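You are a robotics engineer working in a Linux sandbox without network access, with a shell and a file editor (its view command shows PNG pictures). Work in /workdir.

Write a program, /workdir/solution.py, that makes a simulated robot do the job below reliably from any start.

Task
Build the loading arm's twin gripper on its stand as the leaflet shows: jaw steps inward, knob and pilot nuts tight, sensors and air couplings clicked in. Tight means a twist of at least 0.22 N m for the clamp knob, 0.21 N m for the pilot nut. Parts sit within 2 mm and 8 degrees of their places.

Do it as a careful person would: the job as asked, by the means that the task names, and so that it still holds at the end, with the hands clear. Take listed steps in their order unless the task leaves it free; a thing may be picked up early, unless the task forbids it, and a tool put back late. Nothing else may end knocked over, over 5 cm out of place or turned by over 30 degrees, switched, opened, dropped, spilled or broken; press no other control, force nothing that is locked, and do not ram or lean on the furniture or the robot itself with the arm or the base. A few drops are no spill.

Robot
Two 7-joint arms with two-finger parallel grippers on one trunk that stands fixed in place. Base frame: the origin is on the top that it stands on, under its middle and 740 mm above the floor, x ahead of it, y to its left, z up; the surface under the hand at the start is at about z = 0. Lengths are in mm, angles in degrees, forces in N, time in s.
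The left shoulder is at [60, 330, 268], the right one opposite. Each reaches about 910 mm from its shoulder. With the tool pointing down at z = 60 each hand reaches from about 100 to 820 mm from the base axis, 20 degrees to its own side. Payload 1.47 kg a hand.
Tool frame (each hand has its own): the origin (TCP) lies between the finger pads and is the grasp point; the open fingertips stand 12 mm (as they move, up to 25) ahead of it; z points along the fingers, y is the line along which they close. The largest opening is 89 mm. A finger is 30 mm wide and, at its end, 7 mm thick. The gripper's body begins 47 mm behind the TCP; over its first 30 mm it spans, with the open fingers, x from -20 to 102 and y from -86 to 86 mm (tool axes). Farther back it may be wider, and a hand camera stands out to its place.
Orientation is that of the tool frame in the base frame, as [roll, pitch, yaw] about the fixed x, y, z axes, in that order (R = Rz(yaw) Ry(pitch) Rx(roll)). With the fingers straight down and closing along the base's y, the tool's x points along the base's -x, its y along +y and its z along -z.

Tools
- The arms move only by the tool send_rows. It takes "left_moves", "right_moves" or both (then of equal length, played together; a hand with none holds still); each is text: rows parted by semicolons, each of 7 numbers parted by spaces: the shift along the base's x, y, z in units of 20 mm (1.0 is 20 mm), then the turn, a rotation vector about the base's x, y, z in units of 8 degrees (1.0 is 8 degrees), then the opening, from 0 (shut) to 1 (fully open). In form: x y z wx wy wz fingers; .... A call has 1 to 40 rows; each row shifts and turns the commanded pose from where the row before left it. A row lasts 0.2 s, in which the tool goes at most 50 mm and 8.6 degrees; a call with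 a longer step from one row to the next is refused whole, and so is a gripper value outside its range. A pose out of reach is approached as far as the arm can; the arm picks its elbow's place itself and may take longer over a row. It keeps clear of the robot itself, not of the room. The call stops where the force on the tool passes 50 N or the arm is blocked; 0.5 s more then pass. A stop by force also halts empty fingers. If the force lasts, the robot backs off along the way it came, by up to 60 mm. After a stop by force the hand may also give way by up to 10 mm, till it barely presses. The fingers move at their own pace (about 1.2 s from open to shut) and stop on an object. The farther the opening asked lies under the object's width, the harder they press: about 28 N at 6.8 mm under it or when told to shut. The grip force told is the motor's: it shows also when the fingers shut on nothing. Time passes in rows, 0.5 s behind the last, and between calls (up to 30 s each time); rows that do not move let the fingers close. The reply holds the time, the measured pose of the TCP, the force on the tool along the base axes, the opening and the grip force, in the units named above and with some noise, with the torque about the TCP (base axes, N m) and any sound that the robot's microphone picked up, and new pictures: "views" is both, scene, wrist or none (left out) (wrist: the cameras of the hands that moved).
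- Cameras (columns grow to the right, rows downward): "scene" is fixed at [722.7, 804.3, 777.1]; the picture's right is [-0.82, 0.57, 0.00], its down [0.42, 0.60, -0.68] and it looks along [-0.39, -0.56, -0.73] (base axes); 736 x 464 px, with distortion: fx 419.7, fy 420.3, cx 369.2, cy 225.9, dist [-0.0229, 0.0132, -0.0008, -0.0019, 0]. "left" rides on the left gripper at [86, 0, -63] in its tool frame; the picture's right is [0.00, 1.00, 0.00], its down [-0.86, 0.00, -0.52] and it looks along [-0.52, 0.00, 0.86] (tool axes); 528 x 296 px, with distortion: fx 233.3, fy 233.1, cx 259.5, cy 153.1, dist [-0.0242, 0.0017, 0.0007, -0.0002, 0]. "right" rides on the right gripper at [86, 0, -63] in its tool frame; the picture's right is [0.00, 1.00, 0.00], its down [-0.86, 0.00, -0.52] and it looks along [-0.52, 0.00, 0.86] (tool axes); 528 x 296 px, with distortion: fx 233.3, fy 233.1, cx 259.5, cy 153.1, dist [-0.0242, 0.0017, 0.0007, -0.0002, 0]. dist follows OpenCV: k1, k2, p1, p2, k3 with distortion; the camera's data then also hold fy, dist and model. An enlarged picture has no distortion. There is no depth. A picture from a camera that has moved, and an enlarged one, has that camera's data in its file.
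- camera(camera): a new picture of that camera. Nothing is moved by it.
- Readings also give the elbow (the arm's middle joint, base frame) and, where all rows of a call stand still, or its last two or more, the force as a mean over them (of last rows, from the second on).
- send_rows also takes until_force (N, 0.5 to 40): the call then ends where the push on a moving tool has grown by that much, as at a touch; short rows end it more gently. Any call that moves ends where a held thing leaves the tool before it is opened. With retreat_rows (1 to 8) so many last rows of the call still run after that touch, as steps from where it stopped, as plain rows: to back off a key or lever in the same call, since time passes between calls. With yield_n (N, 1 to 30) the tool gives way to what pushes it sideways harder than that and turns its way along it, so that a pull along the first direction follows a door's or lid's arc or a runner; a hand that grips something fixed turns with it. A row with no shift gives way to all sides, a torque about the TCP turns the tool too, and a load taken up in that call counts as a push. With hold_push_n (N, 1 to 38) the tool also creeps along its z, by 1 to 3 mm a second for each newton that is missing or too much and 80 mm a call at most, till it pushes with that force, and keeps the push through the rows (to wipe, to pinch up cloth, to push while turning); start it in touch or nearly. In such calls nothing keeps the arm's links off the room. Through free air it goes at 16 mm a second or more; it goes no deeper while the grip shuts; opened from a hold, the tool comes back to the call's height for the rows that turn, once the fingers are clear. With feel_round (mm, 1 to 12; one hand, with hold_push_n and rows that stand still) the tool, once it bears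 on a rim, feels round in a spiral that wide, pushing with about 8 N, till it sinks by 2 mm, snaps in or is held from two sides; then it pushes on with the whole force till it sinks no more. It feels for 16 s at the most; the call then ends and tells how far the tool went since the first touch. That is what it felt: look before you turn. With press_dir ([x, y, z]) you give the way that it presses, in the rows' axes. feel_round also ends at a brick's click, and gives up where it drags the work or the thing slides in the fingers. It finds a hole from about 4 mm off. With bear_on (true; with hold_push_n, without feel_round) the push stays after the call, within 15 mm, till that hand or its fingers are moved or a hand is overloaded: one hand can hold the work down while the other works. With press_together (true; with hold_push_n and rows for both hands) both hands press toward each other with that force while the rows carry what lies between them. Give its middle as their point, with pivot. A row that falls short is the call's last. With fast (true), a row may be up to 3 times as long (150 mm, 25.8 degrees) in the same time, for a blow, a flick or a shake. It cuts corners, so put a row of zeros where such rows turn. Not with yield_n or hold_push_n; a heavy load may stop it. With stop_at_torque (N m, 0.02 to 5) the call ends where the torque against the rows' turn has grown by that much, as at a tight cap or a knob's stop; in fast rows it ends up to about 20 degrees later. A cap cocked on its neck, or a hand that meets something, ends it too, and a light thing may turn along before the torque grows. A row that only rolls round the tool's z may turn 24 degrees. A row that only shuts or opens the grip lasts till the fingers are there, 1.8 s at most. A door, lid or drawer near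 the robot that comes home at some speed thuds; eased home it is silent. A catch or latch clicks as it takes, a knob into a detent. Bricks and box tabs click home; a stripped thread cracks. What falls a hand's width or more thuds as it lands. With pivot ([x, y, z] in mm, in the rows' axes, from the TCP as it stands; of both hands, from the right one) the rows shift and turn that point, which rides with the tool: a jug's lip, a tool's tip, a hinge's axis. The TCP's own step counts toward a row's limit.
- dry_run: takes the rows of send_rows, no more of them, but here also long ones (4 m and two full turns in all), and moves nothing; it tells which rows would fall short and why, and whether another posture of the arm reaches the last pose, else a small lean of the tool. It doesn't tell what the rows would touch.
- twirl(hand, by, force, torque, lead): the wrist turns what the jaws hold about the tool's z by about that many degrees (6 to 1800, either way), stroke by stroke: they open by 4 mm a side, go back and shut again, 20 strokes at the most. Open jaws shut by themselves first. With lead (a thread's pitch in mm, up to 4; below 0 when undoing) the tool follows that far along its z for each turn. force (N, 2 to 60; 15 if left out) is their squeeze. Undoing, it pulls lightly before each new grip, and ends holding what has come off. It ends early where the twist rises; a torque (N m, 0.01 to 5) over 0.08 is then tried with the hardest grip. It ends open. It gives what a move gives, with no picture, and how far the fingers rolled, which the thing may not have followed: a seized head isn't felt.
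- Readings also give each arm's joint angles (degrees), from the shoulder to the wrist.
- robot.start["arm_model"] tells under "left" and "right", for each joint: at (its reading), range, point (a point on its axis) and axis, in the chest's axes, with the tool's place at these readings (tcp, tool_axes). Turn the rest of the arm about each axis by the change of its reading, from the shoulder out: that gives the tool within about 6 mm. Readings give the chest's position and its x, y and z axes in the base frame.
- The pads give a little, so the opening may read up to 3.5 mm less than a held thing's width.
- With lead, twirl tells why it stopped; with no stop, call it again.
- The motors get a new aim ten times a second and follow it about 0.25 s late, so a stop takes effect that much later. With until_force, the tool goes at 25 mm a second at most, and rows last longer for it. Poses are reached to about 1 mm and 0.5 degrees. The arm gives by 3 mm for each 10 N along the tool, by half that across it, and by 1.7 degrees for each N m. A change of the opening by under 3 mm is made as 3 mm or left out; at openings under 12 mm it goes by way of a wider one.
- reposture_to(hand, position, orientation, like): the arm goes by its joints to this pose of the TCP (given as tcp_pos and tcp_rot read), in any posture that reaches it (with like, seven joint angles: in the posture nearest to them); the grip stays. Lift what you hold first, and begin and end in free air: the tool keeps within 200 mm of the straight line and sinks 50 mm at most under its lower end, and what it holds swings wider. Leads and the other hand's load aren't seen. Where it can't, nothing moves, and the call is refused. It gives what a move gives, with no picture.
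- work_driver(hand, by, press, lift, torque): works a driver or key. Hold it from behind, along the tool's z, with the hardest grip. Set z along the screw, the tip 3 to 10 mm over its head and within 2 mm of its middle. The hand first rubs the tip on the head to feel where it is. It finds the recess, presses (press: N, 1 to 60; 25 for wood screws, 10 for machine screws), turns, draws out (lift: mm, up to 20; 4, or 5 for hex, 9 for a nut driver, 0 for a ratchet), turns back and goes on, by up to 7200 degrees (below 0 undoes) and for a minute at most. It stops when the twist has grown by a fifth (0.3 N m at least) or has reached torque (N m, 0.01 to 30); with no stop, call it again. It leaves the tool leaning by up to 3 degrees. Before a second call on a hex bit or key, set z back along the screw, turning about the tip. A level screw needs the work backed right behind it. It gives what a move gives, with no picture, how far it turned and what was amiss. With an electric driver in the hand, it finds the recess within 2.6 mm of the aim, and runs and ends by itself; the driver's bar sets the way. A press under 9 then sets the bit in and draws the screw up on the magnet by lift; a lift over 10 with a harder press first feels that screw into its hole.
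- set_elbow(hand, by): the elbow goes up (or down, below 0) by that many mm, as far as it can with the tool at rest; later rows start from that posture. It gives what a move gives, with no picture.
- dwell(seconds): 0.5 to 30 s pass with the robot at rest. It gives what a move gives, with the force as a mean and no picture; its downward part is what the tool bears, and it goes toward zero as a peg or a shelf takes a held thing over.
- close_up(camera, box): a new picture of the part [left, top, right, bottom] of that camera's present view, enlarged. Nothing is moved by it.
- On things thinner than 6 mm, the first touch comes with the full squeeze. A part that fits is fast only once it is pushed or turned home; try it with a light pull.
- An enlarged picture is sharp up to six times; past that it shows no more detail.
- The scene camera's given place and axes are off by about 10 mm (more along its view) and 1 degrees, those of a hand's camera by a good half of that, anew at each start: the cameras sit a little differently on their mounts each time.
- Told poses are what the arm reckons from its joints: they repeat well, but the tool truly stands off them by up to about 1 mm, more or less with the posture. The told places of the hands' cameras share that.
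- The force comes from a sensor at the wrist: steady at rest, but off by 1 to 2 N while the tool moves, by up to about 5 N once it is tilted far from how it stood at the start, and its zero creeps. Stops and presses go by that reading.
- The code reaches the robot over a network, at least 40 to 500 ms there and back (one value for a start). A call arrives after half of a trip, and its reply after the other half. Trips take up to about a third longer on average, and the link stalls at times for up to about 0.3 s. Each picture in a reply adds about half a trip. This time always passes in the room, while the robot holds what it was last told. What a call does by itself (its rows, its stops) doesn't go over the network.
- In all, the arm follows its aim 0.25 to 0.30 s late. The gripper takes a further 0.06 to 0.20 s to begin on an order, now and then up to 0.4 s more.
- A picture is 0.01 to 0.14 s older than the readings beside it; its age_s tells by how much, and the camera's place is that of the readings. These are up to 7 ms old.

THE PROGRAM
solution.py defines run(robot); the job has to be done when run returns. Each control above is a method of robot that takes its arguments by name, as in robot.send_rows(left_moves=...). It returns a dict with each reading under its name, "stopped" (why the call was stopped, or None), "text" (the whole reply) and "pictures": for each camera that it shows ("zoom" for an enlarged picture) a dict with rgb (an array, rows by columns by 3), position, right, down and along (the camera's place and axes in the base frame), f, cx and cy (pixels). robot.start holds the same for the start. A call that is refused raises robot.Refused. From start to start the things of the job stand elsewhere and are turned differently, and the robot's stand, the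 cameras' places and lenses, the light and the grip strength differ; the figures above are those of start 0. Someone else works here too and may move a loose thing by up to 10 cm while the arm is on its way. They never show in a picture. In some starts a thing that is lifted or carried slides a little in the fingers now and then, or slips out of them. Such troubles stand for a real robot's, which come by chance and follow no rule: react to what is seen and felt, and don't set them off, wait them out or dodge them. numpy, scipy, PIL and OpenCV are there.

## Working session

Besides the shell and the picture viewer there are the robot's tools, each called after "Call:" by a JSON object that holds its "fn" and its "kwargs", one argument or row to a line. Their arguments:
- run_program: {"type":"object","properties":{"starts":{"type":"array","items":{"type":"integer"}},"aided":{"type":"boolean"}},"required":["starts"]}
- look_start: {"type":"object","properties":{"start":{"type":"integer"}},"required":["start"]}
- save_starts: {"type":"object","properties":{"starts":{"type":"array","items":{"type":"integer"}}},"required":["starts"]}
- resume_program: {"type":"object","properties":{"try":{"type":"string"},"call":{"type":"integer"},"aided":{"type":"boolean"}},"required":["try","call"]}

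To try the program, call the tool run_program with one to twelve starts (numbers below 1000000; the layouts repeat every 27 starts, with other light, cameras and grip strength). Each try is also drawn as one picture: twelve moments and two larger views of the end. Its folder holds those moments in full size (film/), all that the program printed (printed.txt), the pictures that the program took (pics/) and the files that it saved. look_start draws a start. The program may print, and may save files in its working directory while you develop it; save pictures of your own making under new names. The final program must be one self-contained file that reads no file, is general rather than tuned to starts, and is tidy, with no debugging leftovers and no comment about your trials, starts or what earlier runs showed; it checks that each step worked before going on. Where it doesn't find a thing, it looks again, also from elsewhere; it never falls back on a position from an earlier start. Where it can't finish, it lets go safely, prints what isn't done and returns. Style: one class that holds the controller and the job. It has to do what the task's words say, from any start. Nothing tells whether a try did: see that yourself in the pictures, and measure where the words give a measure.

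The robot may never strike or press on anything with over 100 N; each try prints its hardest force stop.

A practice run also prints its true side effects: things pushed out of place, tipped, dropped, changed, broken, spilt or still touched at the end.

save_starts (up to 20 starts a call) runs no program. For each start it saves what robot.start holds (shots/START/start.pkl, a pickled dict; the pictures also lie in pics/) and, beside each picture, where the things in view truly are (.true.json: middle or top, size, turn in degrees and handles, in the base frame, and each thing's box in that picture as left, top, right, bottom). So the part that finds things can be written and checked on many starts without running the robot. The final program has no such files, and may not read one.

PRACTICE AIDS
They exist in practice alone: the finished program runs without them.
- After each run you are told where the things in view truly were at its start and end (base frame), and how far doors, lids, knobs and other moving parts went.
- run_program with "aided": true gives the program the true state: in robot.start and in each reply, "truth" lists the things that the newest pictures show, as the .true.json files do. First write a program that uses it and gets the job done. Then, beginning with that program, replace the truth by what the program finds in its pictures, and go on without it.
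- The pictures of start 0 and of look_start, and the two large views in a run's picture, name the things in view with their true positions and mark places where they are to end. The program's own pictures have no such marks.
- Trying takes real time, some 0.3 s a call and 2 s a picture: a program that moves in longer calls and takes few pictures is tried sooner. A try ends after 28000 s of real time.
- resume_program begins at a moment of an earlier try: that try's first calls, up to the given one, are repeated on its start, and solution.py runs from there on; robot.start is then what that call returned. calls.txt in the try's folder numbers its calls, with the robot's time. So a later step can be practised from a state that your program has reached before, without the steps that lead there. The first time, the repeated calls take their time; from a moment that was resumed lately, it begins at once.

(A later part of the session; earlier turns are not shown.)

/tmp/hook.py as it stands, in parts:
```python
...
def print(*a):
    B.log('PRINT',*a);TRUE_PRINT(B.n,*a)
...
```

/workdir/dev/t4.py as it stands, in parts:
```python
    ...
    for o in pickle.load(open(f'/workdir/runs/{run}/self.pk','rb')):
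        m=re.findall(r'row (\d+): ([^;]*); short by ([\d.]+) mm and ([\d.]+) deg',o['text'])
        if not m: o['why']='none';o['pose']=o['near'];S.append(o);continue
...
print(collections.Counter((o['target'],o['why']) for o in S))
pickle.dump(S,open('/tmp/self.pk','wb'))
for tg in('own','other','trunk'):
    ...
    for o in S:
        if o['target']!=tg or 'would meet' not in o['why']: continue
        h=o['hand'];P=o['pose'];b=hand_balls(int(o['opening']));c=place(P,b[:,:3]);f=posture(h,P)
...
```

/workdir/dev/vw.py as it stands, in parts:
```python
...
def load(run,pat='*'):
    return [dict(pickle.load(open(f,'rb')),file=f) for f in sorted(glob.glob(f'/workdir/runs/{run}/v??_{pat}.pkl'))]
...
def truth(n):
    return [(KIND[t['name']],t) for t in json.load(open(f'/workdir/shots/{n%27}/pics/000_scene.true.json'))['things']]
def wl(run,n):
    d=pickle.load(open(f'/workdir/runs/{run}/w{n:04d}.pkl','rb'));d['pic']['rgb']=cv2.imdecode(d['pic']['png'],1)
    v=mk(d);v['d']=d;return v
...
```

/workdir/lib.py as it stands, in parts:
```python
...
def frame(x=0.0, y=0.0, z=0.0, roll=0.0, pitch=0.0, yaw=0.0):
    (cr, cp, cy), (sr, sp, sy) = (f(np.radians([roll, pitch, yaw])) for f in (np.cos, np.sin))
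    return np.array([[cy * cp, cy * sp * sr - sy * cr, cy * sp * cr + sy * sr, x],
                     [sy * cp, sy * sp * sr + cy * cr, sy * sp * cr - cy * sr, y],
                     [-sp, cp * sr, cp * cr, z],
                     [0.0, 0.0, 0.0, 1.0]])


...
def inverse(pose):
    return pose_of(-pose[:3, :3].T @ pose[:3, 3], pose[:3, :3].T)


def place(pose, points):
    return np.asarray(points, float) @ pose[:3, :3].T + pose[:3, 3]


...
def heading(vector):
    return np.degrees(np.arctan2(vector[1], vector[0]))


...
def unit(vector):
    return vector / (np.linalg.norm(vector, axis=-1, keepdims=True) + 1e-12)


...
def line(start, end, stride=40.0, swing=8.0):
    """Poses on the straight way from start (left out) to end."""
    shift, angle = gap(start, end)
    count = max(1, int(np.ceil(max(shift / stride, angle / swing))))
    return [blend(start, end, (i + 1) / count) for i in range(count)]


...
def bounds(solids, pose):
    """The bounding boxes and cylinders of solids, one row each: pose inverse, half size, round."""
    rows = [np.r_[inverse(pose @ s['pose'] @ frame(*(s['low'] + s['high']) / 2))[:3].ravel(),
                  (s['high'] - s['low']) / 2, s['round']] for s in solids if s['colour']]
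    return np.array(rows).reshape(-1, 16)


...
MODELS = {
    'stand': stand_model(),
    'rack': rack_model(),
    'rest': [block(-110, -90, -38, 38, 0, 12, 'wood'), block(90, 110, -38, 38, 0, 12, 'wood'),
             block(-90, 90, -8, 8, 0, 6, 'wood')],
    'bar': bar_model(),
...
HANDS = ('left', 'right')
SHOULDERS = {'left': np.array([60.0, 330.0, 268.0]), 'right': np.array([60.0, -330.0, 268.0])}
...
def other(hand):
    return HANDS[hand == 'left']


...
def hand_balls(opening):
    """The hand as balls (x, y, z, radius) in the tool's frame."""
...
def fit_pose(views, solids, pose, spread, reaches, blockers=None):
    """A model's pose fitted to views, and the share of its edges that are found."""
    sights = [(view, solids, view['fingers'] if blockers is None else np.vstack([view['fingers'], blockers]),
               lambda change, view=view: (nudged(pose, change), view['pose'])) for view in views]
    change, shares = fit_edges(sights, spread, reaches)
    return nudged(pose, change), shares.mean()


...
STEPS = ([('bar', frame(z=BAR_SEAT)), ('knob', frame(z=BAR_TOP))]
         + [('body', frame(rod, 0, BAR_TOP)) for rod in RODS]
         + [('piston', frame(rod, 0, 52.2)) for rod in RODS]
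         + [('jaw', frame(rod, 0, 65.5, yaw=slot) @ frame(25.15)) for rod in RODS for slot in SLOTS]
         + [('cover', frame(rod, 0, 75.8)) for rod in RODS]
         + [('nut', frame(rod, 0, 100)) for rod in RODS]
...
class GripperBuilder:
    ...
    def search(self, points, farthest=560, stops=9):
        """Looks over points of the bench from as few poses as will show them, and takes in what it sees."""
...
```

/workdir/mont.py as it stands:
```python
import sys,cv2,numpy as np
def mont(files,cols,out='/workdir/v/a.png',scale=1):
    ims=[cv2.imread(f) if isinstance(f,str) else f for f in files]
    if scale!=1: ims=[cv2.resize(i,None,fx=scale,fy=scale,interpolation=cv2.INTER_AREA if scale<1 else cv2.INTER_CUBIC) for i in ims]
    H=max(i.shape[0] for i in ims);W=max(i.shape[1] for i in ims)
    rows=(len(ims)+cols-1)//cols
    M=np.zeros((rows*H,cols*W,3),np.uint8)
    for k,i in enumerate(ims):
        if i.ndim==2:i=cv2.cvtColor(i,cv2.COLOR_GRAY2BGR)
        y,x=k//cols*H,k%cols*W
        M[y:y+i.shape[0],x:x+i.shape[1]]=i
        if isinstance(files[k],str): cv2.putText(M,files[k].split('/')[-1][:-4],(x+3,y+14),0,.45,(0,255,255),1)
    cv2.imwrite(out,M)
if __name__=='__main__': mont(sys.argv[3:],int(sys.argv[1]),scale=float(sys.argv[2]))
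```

```bash
cd /workdir && cat > dev/t5.py <<'E'
from vw import *
S=pickle.load(open('/tmp/self.pk','rb'))
im=np.full((900,1400,3),255,np.uint8)
for o in S:
    if o['target']=='trunk' or 'would meet' not in o['why']: continue
    h=o['hand'];P=o['pose'];b=hand_balls(int(o['opening']));c=place(P,b[:,:3])
    ctr={'own':SHOULDERS[h],'other':SHOULDERS[other(h)]}[o['target']]
    r=np.hypot(*(c-ctr)[:,:2].T)-b[:,3];j=r.argmin()
    cls=0 if b[j,2]>-20 else 1 if b[j,2]>-78 and b[j,0]<50 else 2 if b[j,0]>50 else 3
    col=[(255,0,0),(0,160,0),(0,0,255),(200,0,200)][cls]
    ox=0 if o['target']=='own' else 700
    cv2.circle(im,(int(ox+r[j]*5),int(880-c[j,2]*2)),3,col,-1 if 'body' in o['why'] else 1)
for ox in(0,700):
    for r in range(20,140,20): cv2.line(im,(ox+r*5,0),(ox+r*5,900),(200,200,200));cv2.putText(im,str(r),(ox+r*5,20),0,.5,0)
for z in range(0,440,40): cv2.line(im,(0,880-2*z),(1400,880-2*z),(220,220,220));cv2.putText(im,str(z),(0,880-2*z),0,.5,0)
cv2.imwrite('v/a.png',im)
import re
print(sorted(float(re.search(r'short by ([\d.]+)',o['text'])[1]) for o in S if o['target']=='own' and 'short by' in o['text'])[::8])
for n in range(20):
    print(n,[(k,round(min(np.hypot(*(np.array(t.get('middle',t.get('top'))[:2])-SHOULDERS[h][:2])) for h in HANDS))) for k,t in truth(n) if min(np.hypot(*(np.array(t.get('middle',t.get('top'))[:2])-SHOULDERS[h][:2])) for h in HANDS)<150])
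E
./py dev/t5.py;  grep -E "^[0-9]+ [0-9]+     " runs/012_start5/log.txt | head -1 | tr ';' '\n' | grep nut; grep CAL runs/012_start5/log.txt
```

```text
[17.0, 32.0, 36.0, 38.0, 39.0, 39.0, 41.0, 42.0, 44.0, 45.0, 45.0, 47.0, 48.0, 48.0, 50.0, 51.0, 52.0, 53.0, 54.0, 55.0, 56.0, 57.0, 57.0, 59.0, 60.0, 60.0, 60.0, 62.0, 62.0, 64.0, 66.0, 68.0, 68.0, 69.0, 71.0, 72.0, 72.0, 75.0, 78.0, 80.0, 92.0, 101.0, 110.0]
 nut[324 -46   0] y134 t0 e0.64 c0.85
 nut[ 148 -168    0] y134 t0 e0.55 c0.68
19 32 CAL left [-4.5 -4.1  3.7] [368.4 267.9  -0.3] -134.99
346 1249 CAL right [ 9.2  2.3 -4.4] [368.4 267.9  -0.3] -134.99Traceback (most recent call last):
  File "/workdir/dev/t5.py", line 20, in <module>
    print(n,[(k,round(min(np.hypot(*(np.array(t.get('middle',t.get('top'))[:2])-SHOULDERS[h][:2])) for h in HANDS))) for k,t in truth(n) if min(np.hypot(*(np.array(t.get('middle',t.get('top'))[:2])-SHOULDERS[h][:2])) for h in HANDS)<150])
                                                                                                                                            ~~~^^^^^^^^^^^^^^^^^^^^^^^^^^^^^^^^^^^^^^^^^^^^^^^^^^^^^^^^^^^^^^^^^^^^^^^^^^^^^^^^^^^^^^^^^
  File "/workdir/dev/t5.py", line 20, in <genexpr>
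    print(n,[(k,round(min(np.hypot(*(np.array(t.get('middle',t.get('top'))[:2])-SHOULDERS[h][:2])) for h in HANDS))) for k,t in truth(n) if min(np.hypot(*(np.array(t.get('middle',t.get('top'))[:2])-SHOULDERS[h][:2])) for h in HANDS)<150])
                                                                                                                                                                    ~~~~~~~~~~~~~~~~~~~~~~~~~~~~^^^^
TypeError: 'NoneType' object is not subscriptable
```

View /workdir/v/a.png

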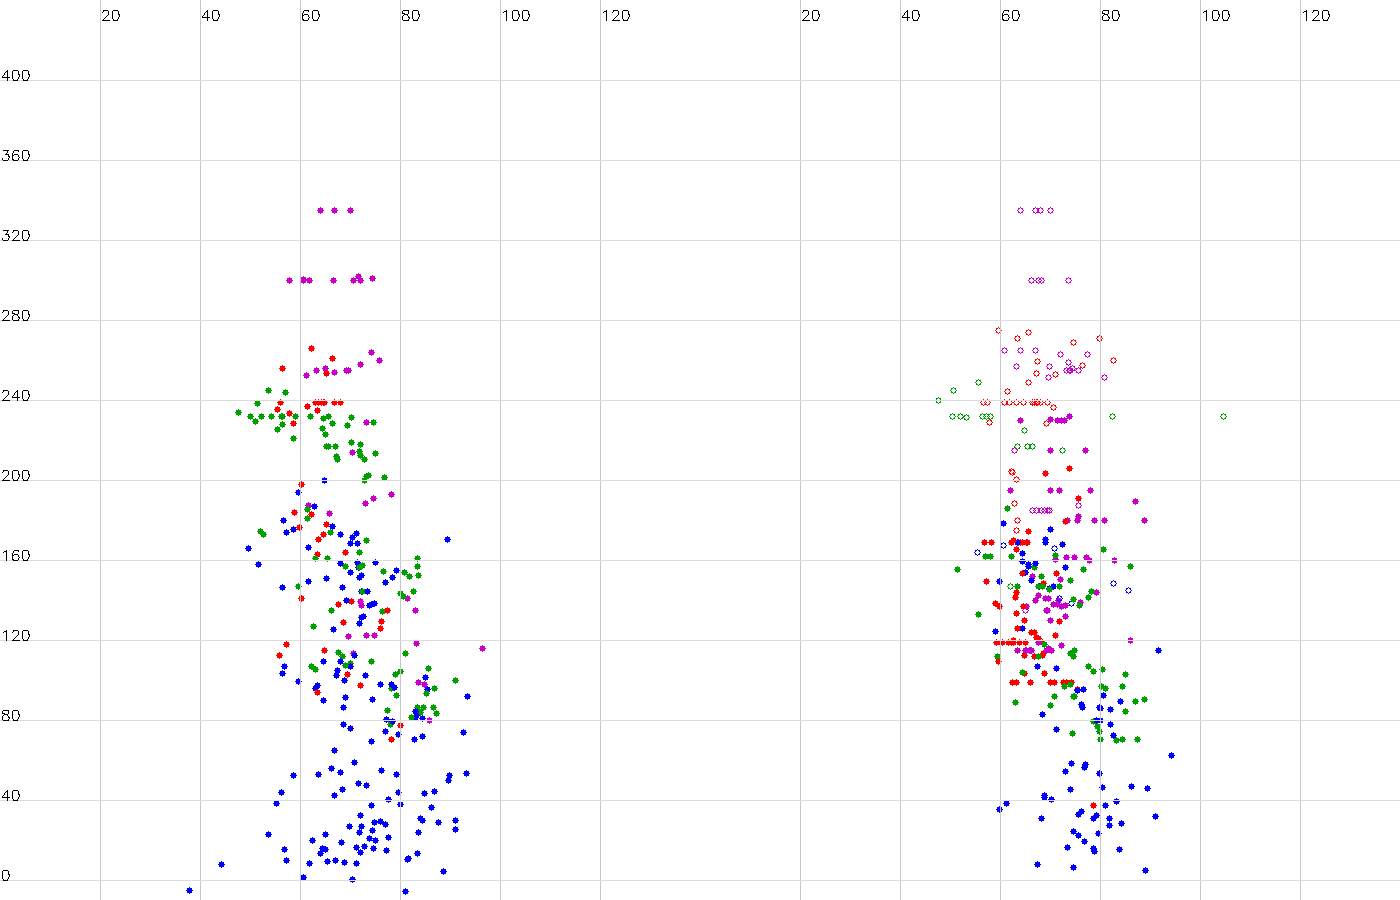

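```bash
cd /workdir && cat > dev/t5.py <<'E'
from vw import *
S=pickle.load(open('/tmp/self.pk','rb'))
im=np.full((700,1400,3),255,np.uint8)
for o in S:
    if o['target']=='trunk' or 'would meet' not in o['why']: continue
    h=o['hand'];P=o['pose'];b=hand_balls(40);c=place(P,b[:,:3])
    ctr={'own':SHOULDERS[h],'other':SHOULDERS[other(h)]}[o['target']]
    r=np.hypot(*(c-ctr)[:,:2].T)-b[:,3];j=(r+np.minimum(c[:,2],150)*.11).argmin()
    cls=0 if b[j,2]>-20 else 1 if b[j,2]>-78 and b[j,0]<50 else 2 if b[j,0]>50 else 3
    col=[(255,0,0),(0,160,0),(0,0,255),(200,0,200)][cls]
    ox=0 if o['target']=='own' else 700
    cv2.circle(im,(int(ox+r[j]*5),int(690-c[j,2]*2)),3,col,-1 if 'body' in o['why'] else 1)
for ox in(0,700):
    for r in range(20,140,20): cv2.line(im,(ox+r*5,0),(ox+r*5,900),(200,200,200));cv2.putText(im,str(r),(ox+r*5,20),0,.5,0)
for z in range(0,440,40): cv2.line(im,(0,690-2*z),(1400,690-2*z),(220,220,220));cv2.putText(im,str(z),(0,690-2*z),0,.5,0)
cv2.imwrite('v/a.png',im)
for n in range(20):
    L=[]
    for k,t in truth(n):
        p=np.array([v for kk,v in t.items() if kk in('middle','top') and v is not None][0])
        d=min(np.hypot(*(p[:2]-SHOULDERS[h][:2])) for h in HANDS)
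        if d<150: L.append((k,round(d)))
        if np.hypot(*p[:2])<130: L.append((k,'trunk',p[:2].tolist()))
    print(n,L)
E
./py dev/t5.py
```

```text
Traceback (most recent call last):
  File "/workdir/dev/t5.py", line 20, in <module>
    p=np.array([v for kk,v in t.items() if kk in('middle','top') and v is not None][0])
               ~~~~~~~~~~~~~~~~~~~~~~~~~~~~~~~~~~~~~~~~~~~~~~~~~~~~~~~~~~~~~~~~~~~~^^^
IndexError: list index out of range
```

View /workdir/v/a.png

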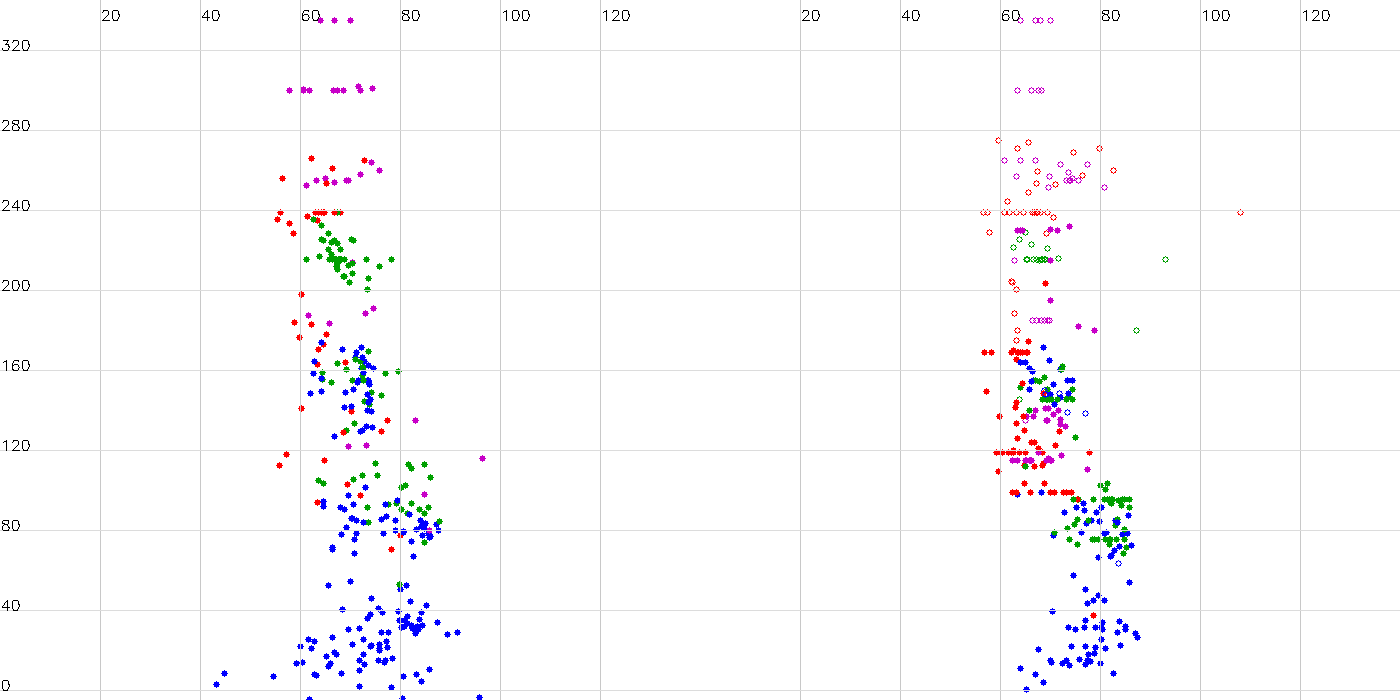

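```bash
cd /workdir && ./py -c "
from vw import *
print(truth(0)[:2])" ; cat > dev/t5.py <<'E'
from vw import *
S=pickle.load(open('/tmp/self.pk','rb'))
im=np.full((700,1400,3),255,np.uint8)
for o in S:
    if o['target']=='trunk' or 'would meet' not in o['why']: continue
    h=o['hand'];P=o['pose'];b=hand_balls(40);c=place(P,b[:,:3])
    w=h if o['target']=='own' else other(h);ctr=SHOULDERS[w]
    r=np.hypot(*(c-ctr)[:,:2].T)-b[:,3];j=(r+np.minimum(c[:,2],150)*.11).argmin()
    if c[j,2]>115: continue
    p=unit((c[j]-ctr)[:2])*r[j]
    col=(255,0,0) if c[j,2]<18 else (0,160,0) if c[j,2]<55 else (0,0,255)
    cv2.circle(im,(int((350 if w=='left' else 1050)+p[0]*3),int(350-p[1]*3)),3,col,-1)
for x in(350,1050):
    for r in (60,80,100): cv2.circle(im,(x,350),r*3,(200,200,200))
cv2.imwrite('v/a.png',im)
for n in range(20):
    L=[]
    for k,t in truth(n):
        p=np.array([v for kk,v in t.items() if kk.startswith(('middle','top')) and v is not None][0])
        d=min(np.hypot(*(p[:2]-SHOULDERS[h][:2])) for h in HANDS)
        if d<150: L.append((k,round(d)))
        if np.hypot(*p[:2])<130: L.append((k,'trunk',p[:2].tolist()))
    print(n,L)
E
./py dev/t5.py
```

```text
[('bar', {'name': 'carrier bar', 'centre': [445.0, 119.0, 55.0], 'size': [324.0, 58.0, 86.0], 'yaw': 43.0, 'tilt': 0, 'foot_top_z': [12.0, 98.0], 'box': [270, 179, 335, 282]}), ('body', {'name': 'gripper body', 'centre': [392.0, 383.0, 18.0], 'size': [65.0, 63.0, 36.0], 'yaw': 23.0, 'tilt': 0, 'foot_top_z': [0.0, 36.0], 'box': [370, 274, 400, 305]})]Traceback (most recent call last):
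  File "/workdir/dev/t5.py", line 19, in <module>
    p=np.array([v for kk,v in t.items() if kk.startswith(('middle','top')) and v is not None][0])
               ~~~~~~~~~~~~~~~~~~~~~~~~~~~~~~~~~~~~~~~~~~~~~~~~~~~~~~~~~~~~~~~~~~~~~~~~~~~~~~^^^
IndexError: list index out of range
```

View /workdir/v/a.png

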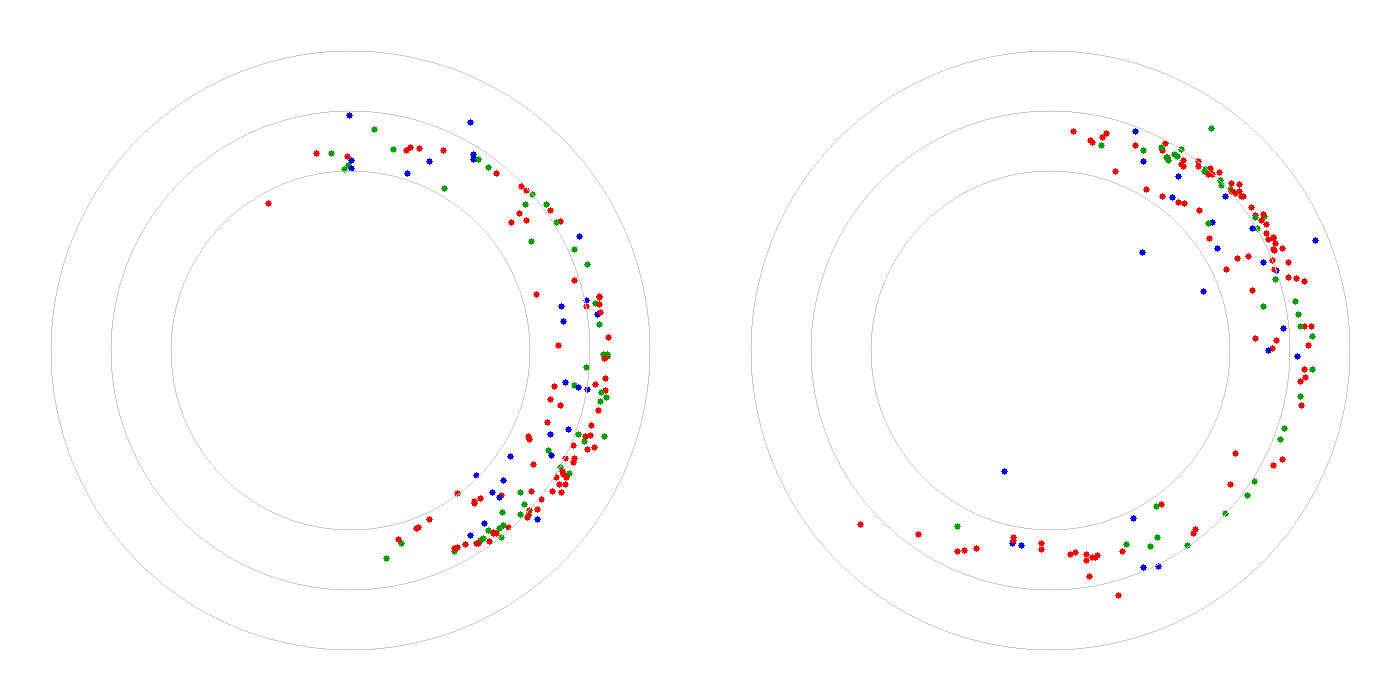

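```bash
cd /workdir && cat > dev/t5.py <<'E'
from vw import *
for n in range(20):
    L=[]
    for k,t in truth(n):
        p=np.array(t['centre'])
        d,h=min((np.hypot(*(p[:2]-SHOULDERS[h][:2])),h) for h in HANDS)
        if d<150: L.append((k,round(d),round(heading(p-SHOULDERS[h]))))
        if np.hypot(*p[:2])<130: L.append((k,'trunk',p[:2].tolist()))
    print(n,L)
E
./py dev/t5.py; cat dev/plan_sim.py dev/fake.py
```

```text
0 [('jaw', 'trunk', [77.0, -57.0]), ('knob', 132, 72)]
1 [('cover', 147, -44)]
2 [('knob', 'trunk', [94.0, 80.0])]
3 [('body', 143, -14)]
4 [('jaw', 134, -48)]
5 [('jaw', 137, 6), ('jaw', 'trunk', [37.0, -73.0]), ('nut', 97, -32)]
6 []
7 [('piston', 'trunk', [47.0, -102.0])]
8 []
9 []
10 [('jaw', 'trunk', [50.0, 96.0]), ('knob', 'trunk', [102.0, -45.0])]
11 [('jaw', 101, -85)]
12 []
13 [('jaw', 'trunk', [103.0, -2.0])]
14 []
15 [('body', 144, 31)]
16 [('jaw', 142, -77), ('knob', 123, 77)]
17 []
18 [('jaw', 'trunk', [41.0, 79.0]), ('knob', 130, 14)]
19 [('body', 136, -14)]
# kinematic run of the whole job with truth in place of vision
from vw import *
from fake import Fake
import lib,sys,time
class F(Fake):
    def send_rows(s,**k):
        r=Fake.send_rows(s,**k);h=s.b.hand
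        if s.r[h+'_width']<1: s.r[h+'_width']=s.w
        s.r['stopped']=None;s.r['text']='snap';return dict(s.r)
    def set_elbow(s,hand,by): return s.put(hand)
    def twirl(s,hand,**k): s.T[hand]=raised(s.T[hand],-ENTRY[s.kind]+5);s.r[hand+'_width']=s.w+14;return dict(s.put(hand),stopped='torque asked')
class B(GripperBuilder):
    def calibrate(s): s.mounts[s.hand]=CAMERA_MOUNT
    def look(s,*a,**k): return dict(tool=s.tool())
    def search(s,p,*a):
        if len(p)>300 and s.built: raise SystemError
    def find_leaflet(s):
        s.leaflet=s.true_leaflet
    def inspect(s,t): return t
    def see_held(s,v): pass
    def see_stand(s,*a): return s.stand
    def check_seated(s,*a): pass
    def grasp(s,p):
        k=p['thing']['kind'];s.robot.w=grips(k)[p['grip']]['width'];s.robot.kind=k
        lean=180-tilt(p['take']['tool'])
        s.log.append('%s%s%s:%d%s'%(k[:2],'' if p['hand']==s.main else '/S','' if p['goal'] is None else '*',p['cost'],'L%d'%lean if lean>1 else ''))
        GripperBuilder.grasp(s,p)
    def travel(s,g,o=None):
        r=GripperBuilder.travel(s,g,o)
        if not r: s.log.append('!')
        return r
def world(n):
    r=F(n);b=B(r);r.b=b;b.log=[];b.find_stand();T=truth(n);t=T[0][1]
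    yaw=min((-135,-45),key=lambda y:abs(y-heading(b.bench[:,0])))
    S=frame(*t['centre'][:2],yaw=yaw)@frame(0,-140)
    if gap(S,b.bench)[0]>30: S=frame(*b.bench[:2,3],yaw=yaw)
    if n in(0,1,4,8): S=pickle.load(open(f'runs/007_start{n}/cal2.pk','rb'))[1]
    Bp=frame(*t['centre'],yaw=t['yaw'],roll={4:-17,8:-20}.get(n,0))@frame(z=-43)
    L={6:(-20,250,-2),7:(-55,214,-5.5),9:(0,232,0),10:(60,242,0),11:(-88,200,-2),12:(-21,204,1),16:(-68,222,0)}.get(n,(0,245,0))
    b.leaflet=b.true_leaflet=S@frame(L[0],L[1],yaw=L[2])
    b.stand=b.bench=S;b.find_stand=lambda:None
    b.things=[thing_at('bar',Bp),thing_at('rack',S@frame(300,95.5)),thing_at('rest',S@frame(0,140))]
    for k,t in T[1:]: b.things.append(thing_at(k,rested(k,frame(0,0,0,*RESTING[k][0],t['yaw'])[:3,:3],[*t['centre'][:2],0])))
    rng=np.random.default_rng(n)
    for k,c in COUNTS.items():
        while len(b.known(k))<c:
            p=place(S,[rng.uniform(-450,550),rng.uniform(-270,350),0])
            if p[0]>50 and min(np.linalg.norm(p[:2]-s[:2]) for s in SHOULDERS.values())<760 and distances(np.vstack([b.fixtures()]+[t['boxes'] for t in b.things]),p[None]+[0,0,5]).min()>30:
                b.things.append(thing_at(k,rested(k,frame(0,0,0,*RESTING[k][0],rng.uniform(0,360))[:3,:3],p)))
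    return b
if __name__=='__main__':
  for n in map(int,sys.argv[1:]):
    b=world(n);t0=time.time()
    try: b.run()
    except (Setback,SystemError) as e: print('FAIL',e,STEPS[len(b.built)%20][0],[place(inverse(b.stand),t['pose'][:3,3]).round() for t in b.known(STEPS[len(b.built)%20][0])])
    print(n,b.main,'%.0fs cpu %.0fs sim'%(time.time()-t0,b.readings['t']),' '.join(b.log),flush=True)
# kinematic stand-in robot for checking code paths offline
import pickle,numpy as np,lib
from lib import *
class Fake:
    class Refused(Exception):pass
    def __init__(s,n):
        s.start=pickle.load(open(f'/workdir/shots/{n}/start.pkl','rb'));s.r={k:v for k,v in s.start.items() if k!='pictures'}
        s.T={h:frame(*s.r[h+'_tcp_pos'],*s.r[h+'_tcp_rot']) for h in HANDS}
    def put(s,h):
        T=s.T[h];s.r[h+'_tcp_pos']=T[:3,3].round(1).tolist();s.r[h+'_tcp_rot']=Rotation.from_matrix(T[:3,:3]).as_euler('xyz',degrees=True).tolist()
        p=posture(h,T)
        if p: s.r[h+'_joint angles']=p[0].round().tolist();s.r[h+'_elbow']=p[1].tolist()
        return dict(s.r)
    def reposture_to(s,hand,position,orientation,like): s.T[hand]=frame(*position,*orientation);s.r['t']+=3;return s.put(hand)
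    def send_rows(s,left_moves=None,right_moves=None,**k):
        h='left' if left_moves else 'right';R=(left_moves or right_moves).split(';');assert len(R)<=40
        for r in R:
            v=np.array(r.split(),float);assert np.linalg.norm(v[:3])<=2.5 and np.linalg.norm(v[3:6])*8<=8.6,v
            s.T[h]=nudged(s.T[h],v[:6]*[20,20,20,8,8,8]);s.r[h+'_width']=v[6]*89
        s.r['t']+=1+.2*len(R);return s.put(h)
    def close_up(s,camera,box): return dict(pictures=dict(zoom=s.start['pictures'][camera]))
```

```bash
cd /workdir && cat > dev/t5.py <<'E'
from vw import *
S=pickle.load(open('/tmp/self.pk','rb'))
im=np.full((800,1400,3),255,np.uint8)
for o in S:
    if o['target']!='trunk': continue
    h=o['hand'];P=o['pose'];b=hand_balls(40);c=place(P,b[:,:3])
    low=c[:,2]-b[:,3]<150
    if not low.any(): continue
    r=np.where(low,np.hypot(*c[:,:2].T)-b[:,3],1e3);j=r.argmin()
    p=unit(c[j,:2])*r[j]
    col=(255,0,0) if c[j,2]<50 else (0,160,0) if c[j,2]<105 else (0,0,255)
    cv2.circle(im,(int(200+p[0]*4),int(400-p[1]*4)),4,col,-1 if 'meet' in o['why'] else 1)
    cv2.circle(im,(int(800+r[j]*4),int(780-c[j,2]*4)),4,col,-1 if 'meet' in o['why'] else 1)
for r in (40,60,80,100): cv2.circle(im,(200,400),r*4,(200,200,200));cv2.line(im,(800+4*r,0),(800+4*r,800),(200,200,200))
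cv2.imwrite('v/a.png',im)
E
./py dev/t5.py
```

```text
(no output)
```

View /workdir/v/a.png

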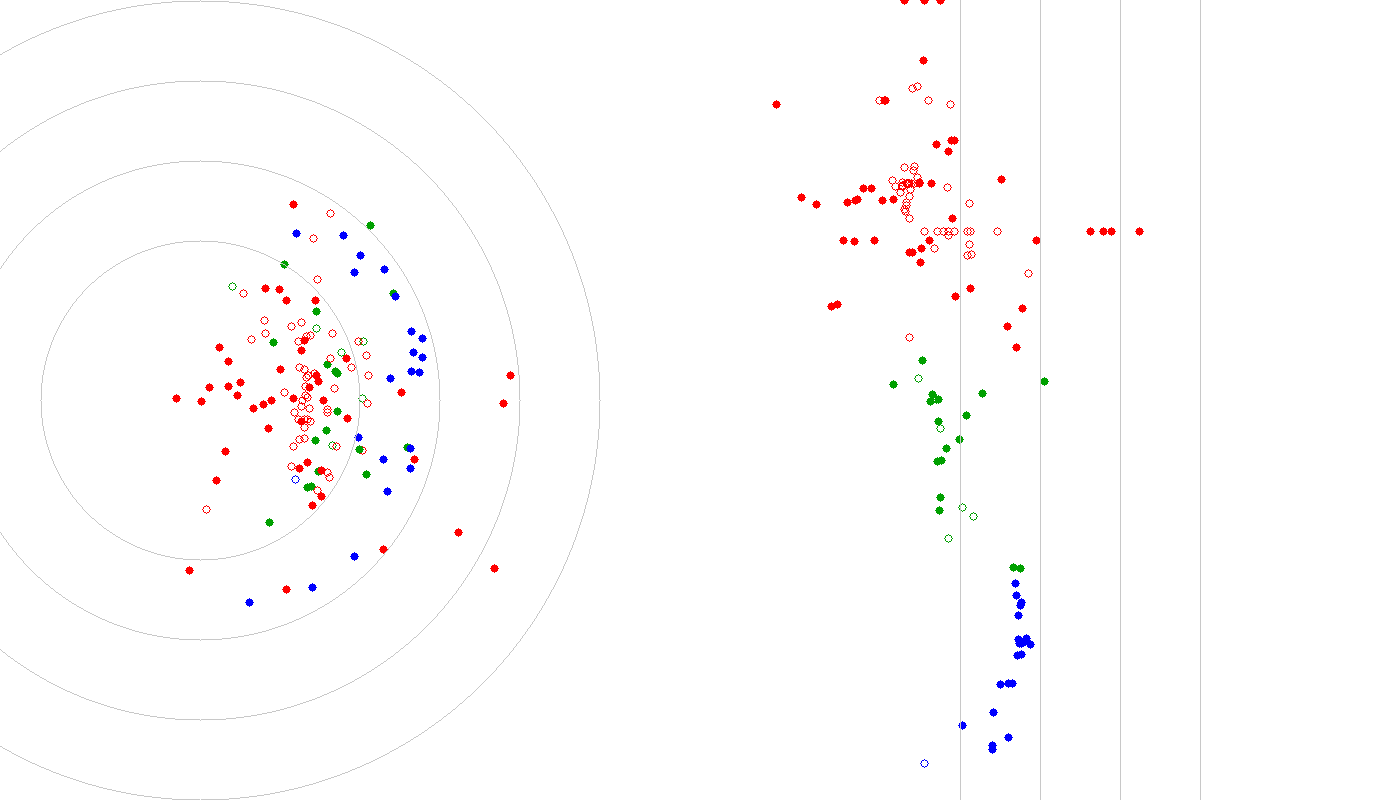

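```bash
cd /workdir && awk '$1>=236 && $1<=245' runs/012_start7/log.txt | cut -c1-330;  awk '$1>=181 && $1<=186' runs/012_start7/log.txt | cut -c1-250; awk '$1>=180 && $1<=185' runs/012_start5/log.txt | cut -c1-250; awk '$1>=164 && $1<=171' runs/012_start5/log.txt | cut -c1-330; echo; for r in 0 2 5 7; do grep -A4 "SEAT" runs/012_start$r/log.txt | awk '/SEAT/{gsub(/[\[\]]/," ");x=$4;y=$5;z=$6;next} /until_force.: 12/{s=$0;sub(/.*\} \[/,"",s);gsub(/[\[\],]/," ",s);split(s,a," ");printf "(%.1f %.1f %.1f F%.0f) ",a[1]-x,a[2]-y,a[3]-z,a[7]}'; echo; done
```

```text
236 849 HELD  [-0.4 -0.  -0.1] [ 0. -0. -0.] 0.71
236 849 STAND [-0.82 -0.12  0.09] 0.02
236 849 SEAT [ 384.4 -317.   108.8] lean 0
237 852  . send_ 2  [ 384.5 -317.   124.6] F [-0.7, 0.1, -0.4] w 12.1 J3 -16 J7 22 
238 854  . send_ 8 {'until_force': 12} [ 386.1 -316.8  118.9] F [-0.8, 0.0, 0.5] w 12.1 J3 -16 J7 23 ['stopped in row 7 (right hand): force']
239 865  . send_ 3 {'hold_push_n': 12, 'feel_round': 3} [ 381.4 -318.3  112.7] F [-1.2, 0.7, 1.5] w 11.5 J3 -15 J7 22 ['the right tool went since the first touch: [-4.3, -1.9, -6.3]', 'stopped in row 3 (right hand): it sank and bears again, or is held from two sides; the commanded pose is now the measured one']
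240 867  . send_ 3 {'until_force': 14} [ 382.2 -318.2  112.8] F [-1.5, -0.1, 0.8] w 11.5 J3 -15 J7 22 ['stopped in row 3 (right hand): force']
241 873  . send_ 3 {'hold_push_n': 12, 'feel_round': 3} [ 378.7 -318.   107.1] F [-0.8, -0.3, 0.7] w 11.5 J3 -15 J7 21 ['the right tool went since the first touch: [-3.7, 0.3, -5.4]', 'stopped in row 3 (right hand): it sank and bears again, or is held from two sides; the commanded pose is now the measured one']
242 874  . send_ 1 {'until_force': 14} [ 378.8 -317.9  107. ] F [-3.0, -0.1, 4.9] w 11.5 J3 -15 J7 21 
243 876  . send_ 1  [ 378.7 -317.9  107. ] F [-0.9, -0.1, -0.2] w 22.0 J3 -15 J7 21 
244 878  . send_ 4  [ 378.6 -318.   147.5] F [-0.8, 0.0, -0.1] w 22.0 J3 -14 J7 21 
245 878 STAND [-0.23 -0.36  0.43] 0.0
245 878 CHECK jaw [(0.6, [0.5, 2.2]), (0.56, [3.1, 1.9]), (0.55, [6.1, 1.5]), (0.51, [8.6, 1.0])]
245 878 STEP 11 jaw real 1646 cpu 170
181 701 HELD SLID [-4.  -0.   3.3] [ 0.   2.3 -0. ] 0.68
181 701 STAND [ 0.42 -0.66  0.52] 0.06
181 701 SEAT [ 334.  -182.1  109.4] lean 2
182 704  . send_ 2  [ 333.8 -181.3  125.7] F [-0.6, -0.4, 0.2] w 11.5 J3 -13 J7 -10 
183 706  . send_ 8 {'until_force': 12} [ 336.  -180.1  110.2] F [-0.1, 1.3, 8.8] w 12.1 J3 -13 J7 -11 
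184 708  . send_ 1  [ 335.8 -180.3  110.2] F [-0.5, -0.3, 0.5] w 22.0 J3 -13 J7 -11 
185 710  . send_ 4  [ 334.5 -182.1  148.1] F [-0.6, -0.2, 0.1] w 22.0 J3 -12 J7 -11 
186 710 STAND [ 0.48 -0.85  0.63] 0.03
186 710 CHECK jaw [(0.49, [0.8, 0.6]), (0.45, [3.7, 0.7]), (0.56, [5.8, 0.5]), (0.41, [8.5, 0.2])]
186 710 STEP 7 jaw real 1317 cpu 143
180 605 HELD SLID [-4.8  0.1  3.1] [-0.   1.7 -0. ] 0.56
180 605 STAND [0.4  0.13 0.44] 0.1
180 605 SEAT [381.2 315.2 111.1] lean 1
181 608  . send_ 2  [381.3 315.6 127.1] F [-0.1, 0.4, -0.3] w 12.1 J3 -10 J7 -157 
182 610  . send_ 8 {'until_force': 12} [383.2 316.  109. ] F [3.3, 1.4, 0.9] w 11.6 J3 -11 J7 -157 
183 611  . send_ 1  [381.2 315.4 107.9] F [-0.1, 0.4, 0.1] w 21.6 J3 -11 J7 -157 
184 613  . send_ 4  [381.1 315.7 149.8] F [-0.3, 0.5, -0.1] w 21.6 J3 -10 J7 -157 
185 613 STAND [0.14 0.43 0.37] 0.11
185 613 CHECK jaw [(0.52, [0.2, 0.8]), (0.55, [2.6, 0.7]), (0.6, [6.0, 0.9]), (0.49, [9.1, 0.4])]
185 613 STEP 9 jaw real 1247 cpu 114
185 613 NOWAY [ 48. -78.  96.]
164 568 HELD  [-0.3 -0.  -0.1] [ 0. -0. -0.] 0.55
164 568 STAND [ 0.41 -0.11 -0.06] 0.03
164 568 SEAT [437.4 359.5 106.2] lean 0
165 570  . send_ 2  [437.4 359.6 122.4] F [-0.3, 0.8, 0.0] w 11.6 J3 -9 J7 72 
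166 572  . send_ 8 {'until_force': 12} [438.4 359.  116.9] F [0.0, 0.4, 0.5] w 11.6 J3 -9 J7 71 ['stopped in row 7 (left hand): force']
167 578  . send_ 3 {'hold_push_n': 12, 'feel_round': 3} [436.  360.  106.9] F [-0.6, 0.3, 1.0] w 11.6 J3 -10 J7 70 ['the left tool went since the first touch: [-3.2, 0.7, -9.8]', 'stopped in row 3 (left hand): it sank and bears again, or is held from two sides; the commanded pose is now the measured one']
168 579  . send_ 2 {'until_force': 14} [436.4 360.4 106.9] F [-4.0, 0.4, 9.2] w 11.6 J3 -10 J7 70 
169 581  . send_ 1  [436.1 360.4 106.9] F [-0.2, 0.6, -0.2] w 21.6 J3 -10 J7 70 
170 582  . send_ 4  [436.3 360.3 144.8] F [-0.1, 0.6, -0.2] w 21.6 J3 -9 J7 71 
171 582 STAND [-0.08 -0.27  0.2 ] 0.03
171 582 CHECK jaw [(0.67, [0.5, 0.9]), (0.71, [2.2, 0.9]), (0.51, [6.3, 1.2]), (0.5, [8.6, 1.5])]
171 582 STEP 8 jaw real 1196 cpu 108

(0.2 0.3 0.2 F-6) (-0.8 -0.6 0.0 F-2) (-0.7 0.4 0.2 F-2) (-0.3 0.3 -0.6 F8) (-0.2 -0.1 -0.5 F8) (0.6 -0.2 4.3 F0) (0.5 -0.1 6.6 F1) (-0.1 0.5 0.7 F1) (-0.3 0.2 6.7 F1) (0.3 -0.3 0.1 F8) (0.3 -0.1 0.4 F1) (0.0 -0.4 0.8 F8) (0.0 0.5 -0.4 F8) (-0.6 -0.1 -0.2 F1) 
(0.1 0.2 0.4 F-4) (-0.5 -0.3 0.3 F-2) (-0.2 0.4 0.0 F8) (-0.4 0.2 -0.4 F-0) (-0.2 0.8 -0.5 F8) (0.3 -0.3 -0.2 F7) (0.4 -0.1 0.6 F7) (-0.2 -0.1 -0.1 F7) (0.2 -0.2 -0.1 F8) (0.3 0.5 3.7 F-0) (1.2 -1.2 10.5 F1) (-0.2 0.2 -0.5 F0) (0.1 0.0 -0.1 F8) 
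(0.1 0.7 0.5 F-6) (-1.5 0.2 0.9 F-2) (1.2 -0.8 79.1 F-2) (-0.2 0.4 0.5 F0) (-0.2 0.3 -0.1 F8) (-0.1 0.5 0.4 F1) (1.0 -0.5 10.7 F0) (2.0 0.8 -2.1 F1) (0.9 -0.9 3.2 F-0) (0.6 0.3 3.9 F-0) (0.7 -0.7 10.4 F1) (-0.3 -0.3 0.1 F1) (-0.2 0.3 0.3 F1) 
(-0.4 0.0 0.5 F-6) (-0.3 0.3 0.2 F5) (-0.6 -0.1 0.0 F-2) (-0.7 -0.2 -0.5 F0) (-0.7 0.7 -0.6 F0) (2.0 2.0 0.8 F9) (0.6 0.7 0.6 F1) (0.5 0.4 10.2 F1) (0.7 -0.2 -0.1 F9) (1.7 0.2 10.1 F0) (0.5 -0.2 0.4 F7) (0.3 0.5 -0.3 F1) (0.3 0.0 0.1 F8) 
```

```bash
cd /workdir && cat > dev/t6.py <<'E'
from vw import *
import re
from mont import mont
ims=[]
for run in ['012_start0','012_start2','012_start5','012_start7']:
    L=open(f'/workdir/runs/{run}/log.txt').read().split('\n')
    for i,l in enumerate(L):
        if ' HELD ' in l and 'SLID' not in l:
            n=int(l.split()[0]);v=wl(run,n);d=v['d'];h=d['held']
            if h['kind']!='jaw': continue
            kind,seat=STEPS[d['built']];built=STEPS[:d['built']]
            asm=MODELS['stand']+[dict(s,pose=p@s['pose']) for k,p in built for s in MODELS[k]]
            blk=bounds(MODELS[kind],v['tool']@h['pose'])
            stand,sh=fit_pose([v],asm,d['stand'],[1.5,1.5,.7,0,0,.15],[2.5,2,1.5,1,1,.7],blk)
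            rod=frame(np.sign(seat[0,3])*85,0,40)
            others=np.vstack([blk]+[bounds(MODELS[k],stand@p) for k,p in built if k in('piston','jaw')])
            body,sb=fit_pose([v],MODELS['body'],stand@rod,[.4,.4,.1,0,0,1.5],[1.5,1,1,.7,.7],others)
            e=inverse(stand@seat)@body@inverse(rod)@seat
            hp,sj=fit_pose([v],MODELS['jaw'],v['tool']@h['pose'],[.5,.5,.3,.3,.3,.5],[1.5,1,1,.7,.7])
            g=inverse(v['tool']@h['pose'])@hp
            tool=np.array(re.findall(r'-?[\d.]+',L[i+2].split('SEAT')[1])[:3],float)
            a=np.array(re.findall(r'-?\d+\.?\d*',L[i+3].split('[')[1])[:3],float)
            b=np.array(re.findall(r'-?\d+\.?\d*',L[i+4].split('} [')[1])[:3],float)
            R=(stand@seat)[:3,:3]
            print(run[-1],n,'stop %.1f'%(b[2]-tool[2]),'body-at-seat',e[:2,3].round(2),'yaw %.1f'%heading(e[:,0]),'%.2f'%sb,'jaw',g[:2,3].round(2),'pre',(R.T@(a-tool))[:2].round(1),'post',(R.T@(b-tool))[:2].round(1))
E
./py dev/t6.py
```

```text
0 185 stop 0.7 body-at-seat [ 0.07 -0.25] yaw -0.0 0.51 jaw [0.25 0.24] pre [0.2 0.6] post [0.5 0.2]
0 210 stop 6.7 body-at-seat [0.03 0.2 ] yaw 0.3 0.57 jaw [ 0.13 -0.1 ] pre [ 0.  -0.2] post [ 0.2 -0.3]
0 237 stop 0.1 body-at-seat [ 0.04 -0.12] yaw -0.1 0.49 jaw [-0.22  0.19] pre [-0.1 -0.1] post [0.4 0. ]
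0 253 stop 0.4 body-at-seat [ 0.08 -0.15] yaw -0.2 0.60 jaw [0.13 0.07] pre [-0.3 -0.2] post [-0.  -0.3]
0 279 stop 0.8 body-at-seat [-0.    0.12] yaw 0.0 0.55 jaw [ 0.21 -0.06] pre [ 0.1 -0.1] post [0.1 0.4]
2 149 stop -0.2 body-at-seat [0.04 0.25] yaw 0.3 0.51 jaw [-0.19 -0.27] pre [ 0.8 -0.1] post [ 0.4 -0. ]
2 165 stop 0.6 body-at-seat [-0.04 -0.14] yaw -0.1 0.55 jaw [-0.28 -0.19] pre [-0.3 -0.6] post [ 0.  -0.4]
2 178 stop -0.1 body-at-seat [ 0.19 -0.09] yaw -0.2 0.59 jaw [ 0.17 -0.18] pre [ 0.4 -0.1] post [0.2 0. ]
2 208 stop -0.1 body-at-seat [-0.1 -0. ] yaw 0.2 0.48 jaw [-0.14 -0.26] pre [ 0.4 -0.4] post [0.3 0. ]
2 258 stop 10.5 body-at-seat [0.11 0.08] yaw 0.0 0.52 jaw [-0. -0.] pre [-0.1  0.7] post [-0.8  1.5]
5 151 stop 0.4 body-at-seat [-0.08  0.14] yaw 0.1 0.54 jaw [-0.11  0.18] pre [-0.6 -0.5] post [-0.4  0.3]
5 164 stop 10.7 body-at-seat [-0.05 -0.09] yaw 0.1 0.58 jaw [-0.26 -0.05] pre [0.1 0. ] post [-0.2 -1.1]
5 259 stop 10.4 body-at-seat [0.12 0.01] yaw 0.2 0.56 jaw [ 0.35 -0.14] pre [0. 0.] post [-0.5  0.9]
7 195 stop 0.6 body-at-seat [-0.07 -0.12] yaw -0.0 0.67 jaw [0.25 0.12] pre [-0.1 -0.5] post [-0.4 -0.8]
7 208 stop 10.2 body-at-seat [ 0.16 -0.06] yaw -0.3 0.66 jaw [0.41 0.02] pre [-0.1 -0.6] post [-0.3  0.6]
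7 223 stop -0.1 body-at-seat [ 0.21 -0.02] yaw 0.2 0.66 jaw [ 0.19 -0.16] pre [-0.4  0.1] post [ 0.4 -0.6]
7 236 stop 10.1 body-at-seat [0.03 0.04] yaw 0.0 0.66 jaw [ 0.34 -0.05] pre [-0.1 -0. ] post [-1.6 -0.6]
7 253 stop 0.4 body-at-seat [0.2  0.18] yaw 0.4 0.63 jaw [ 0.26 -0.06] pre [-0.  -0.1] post [0.3 0.4]
```

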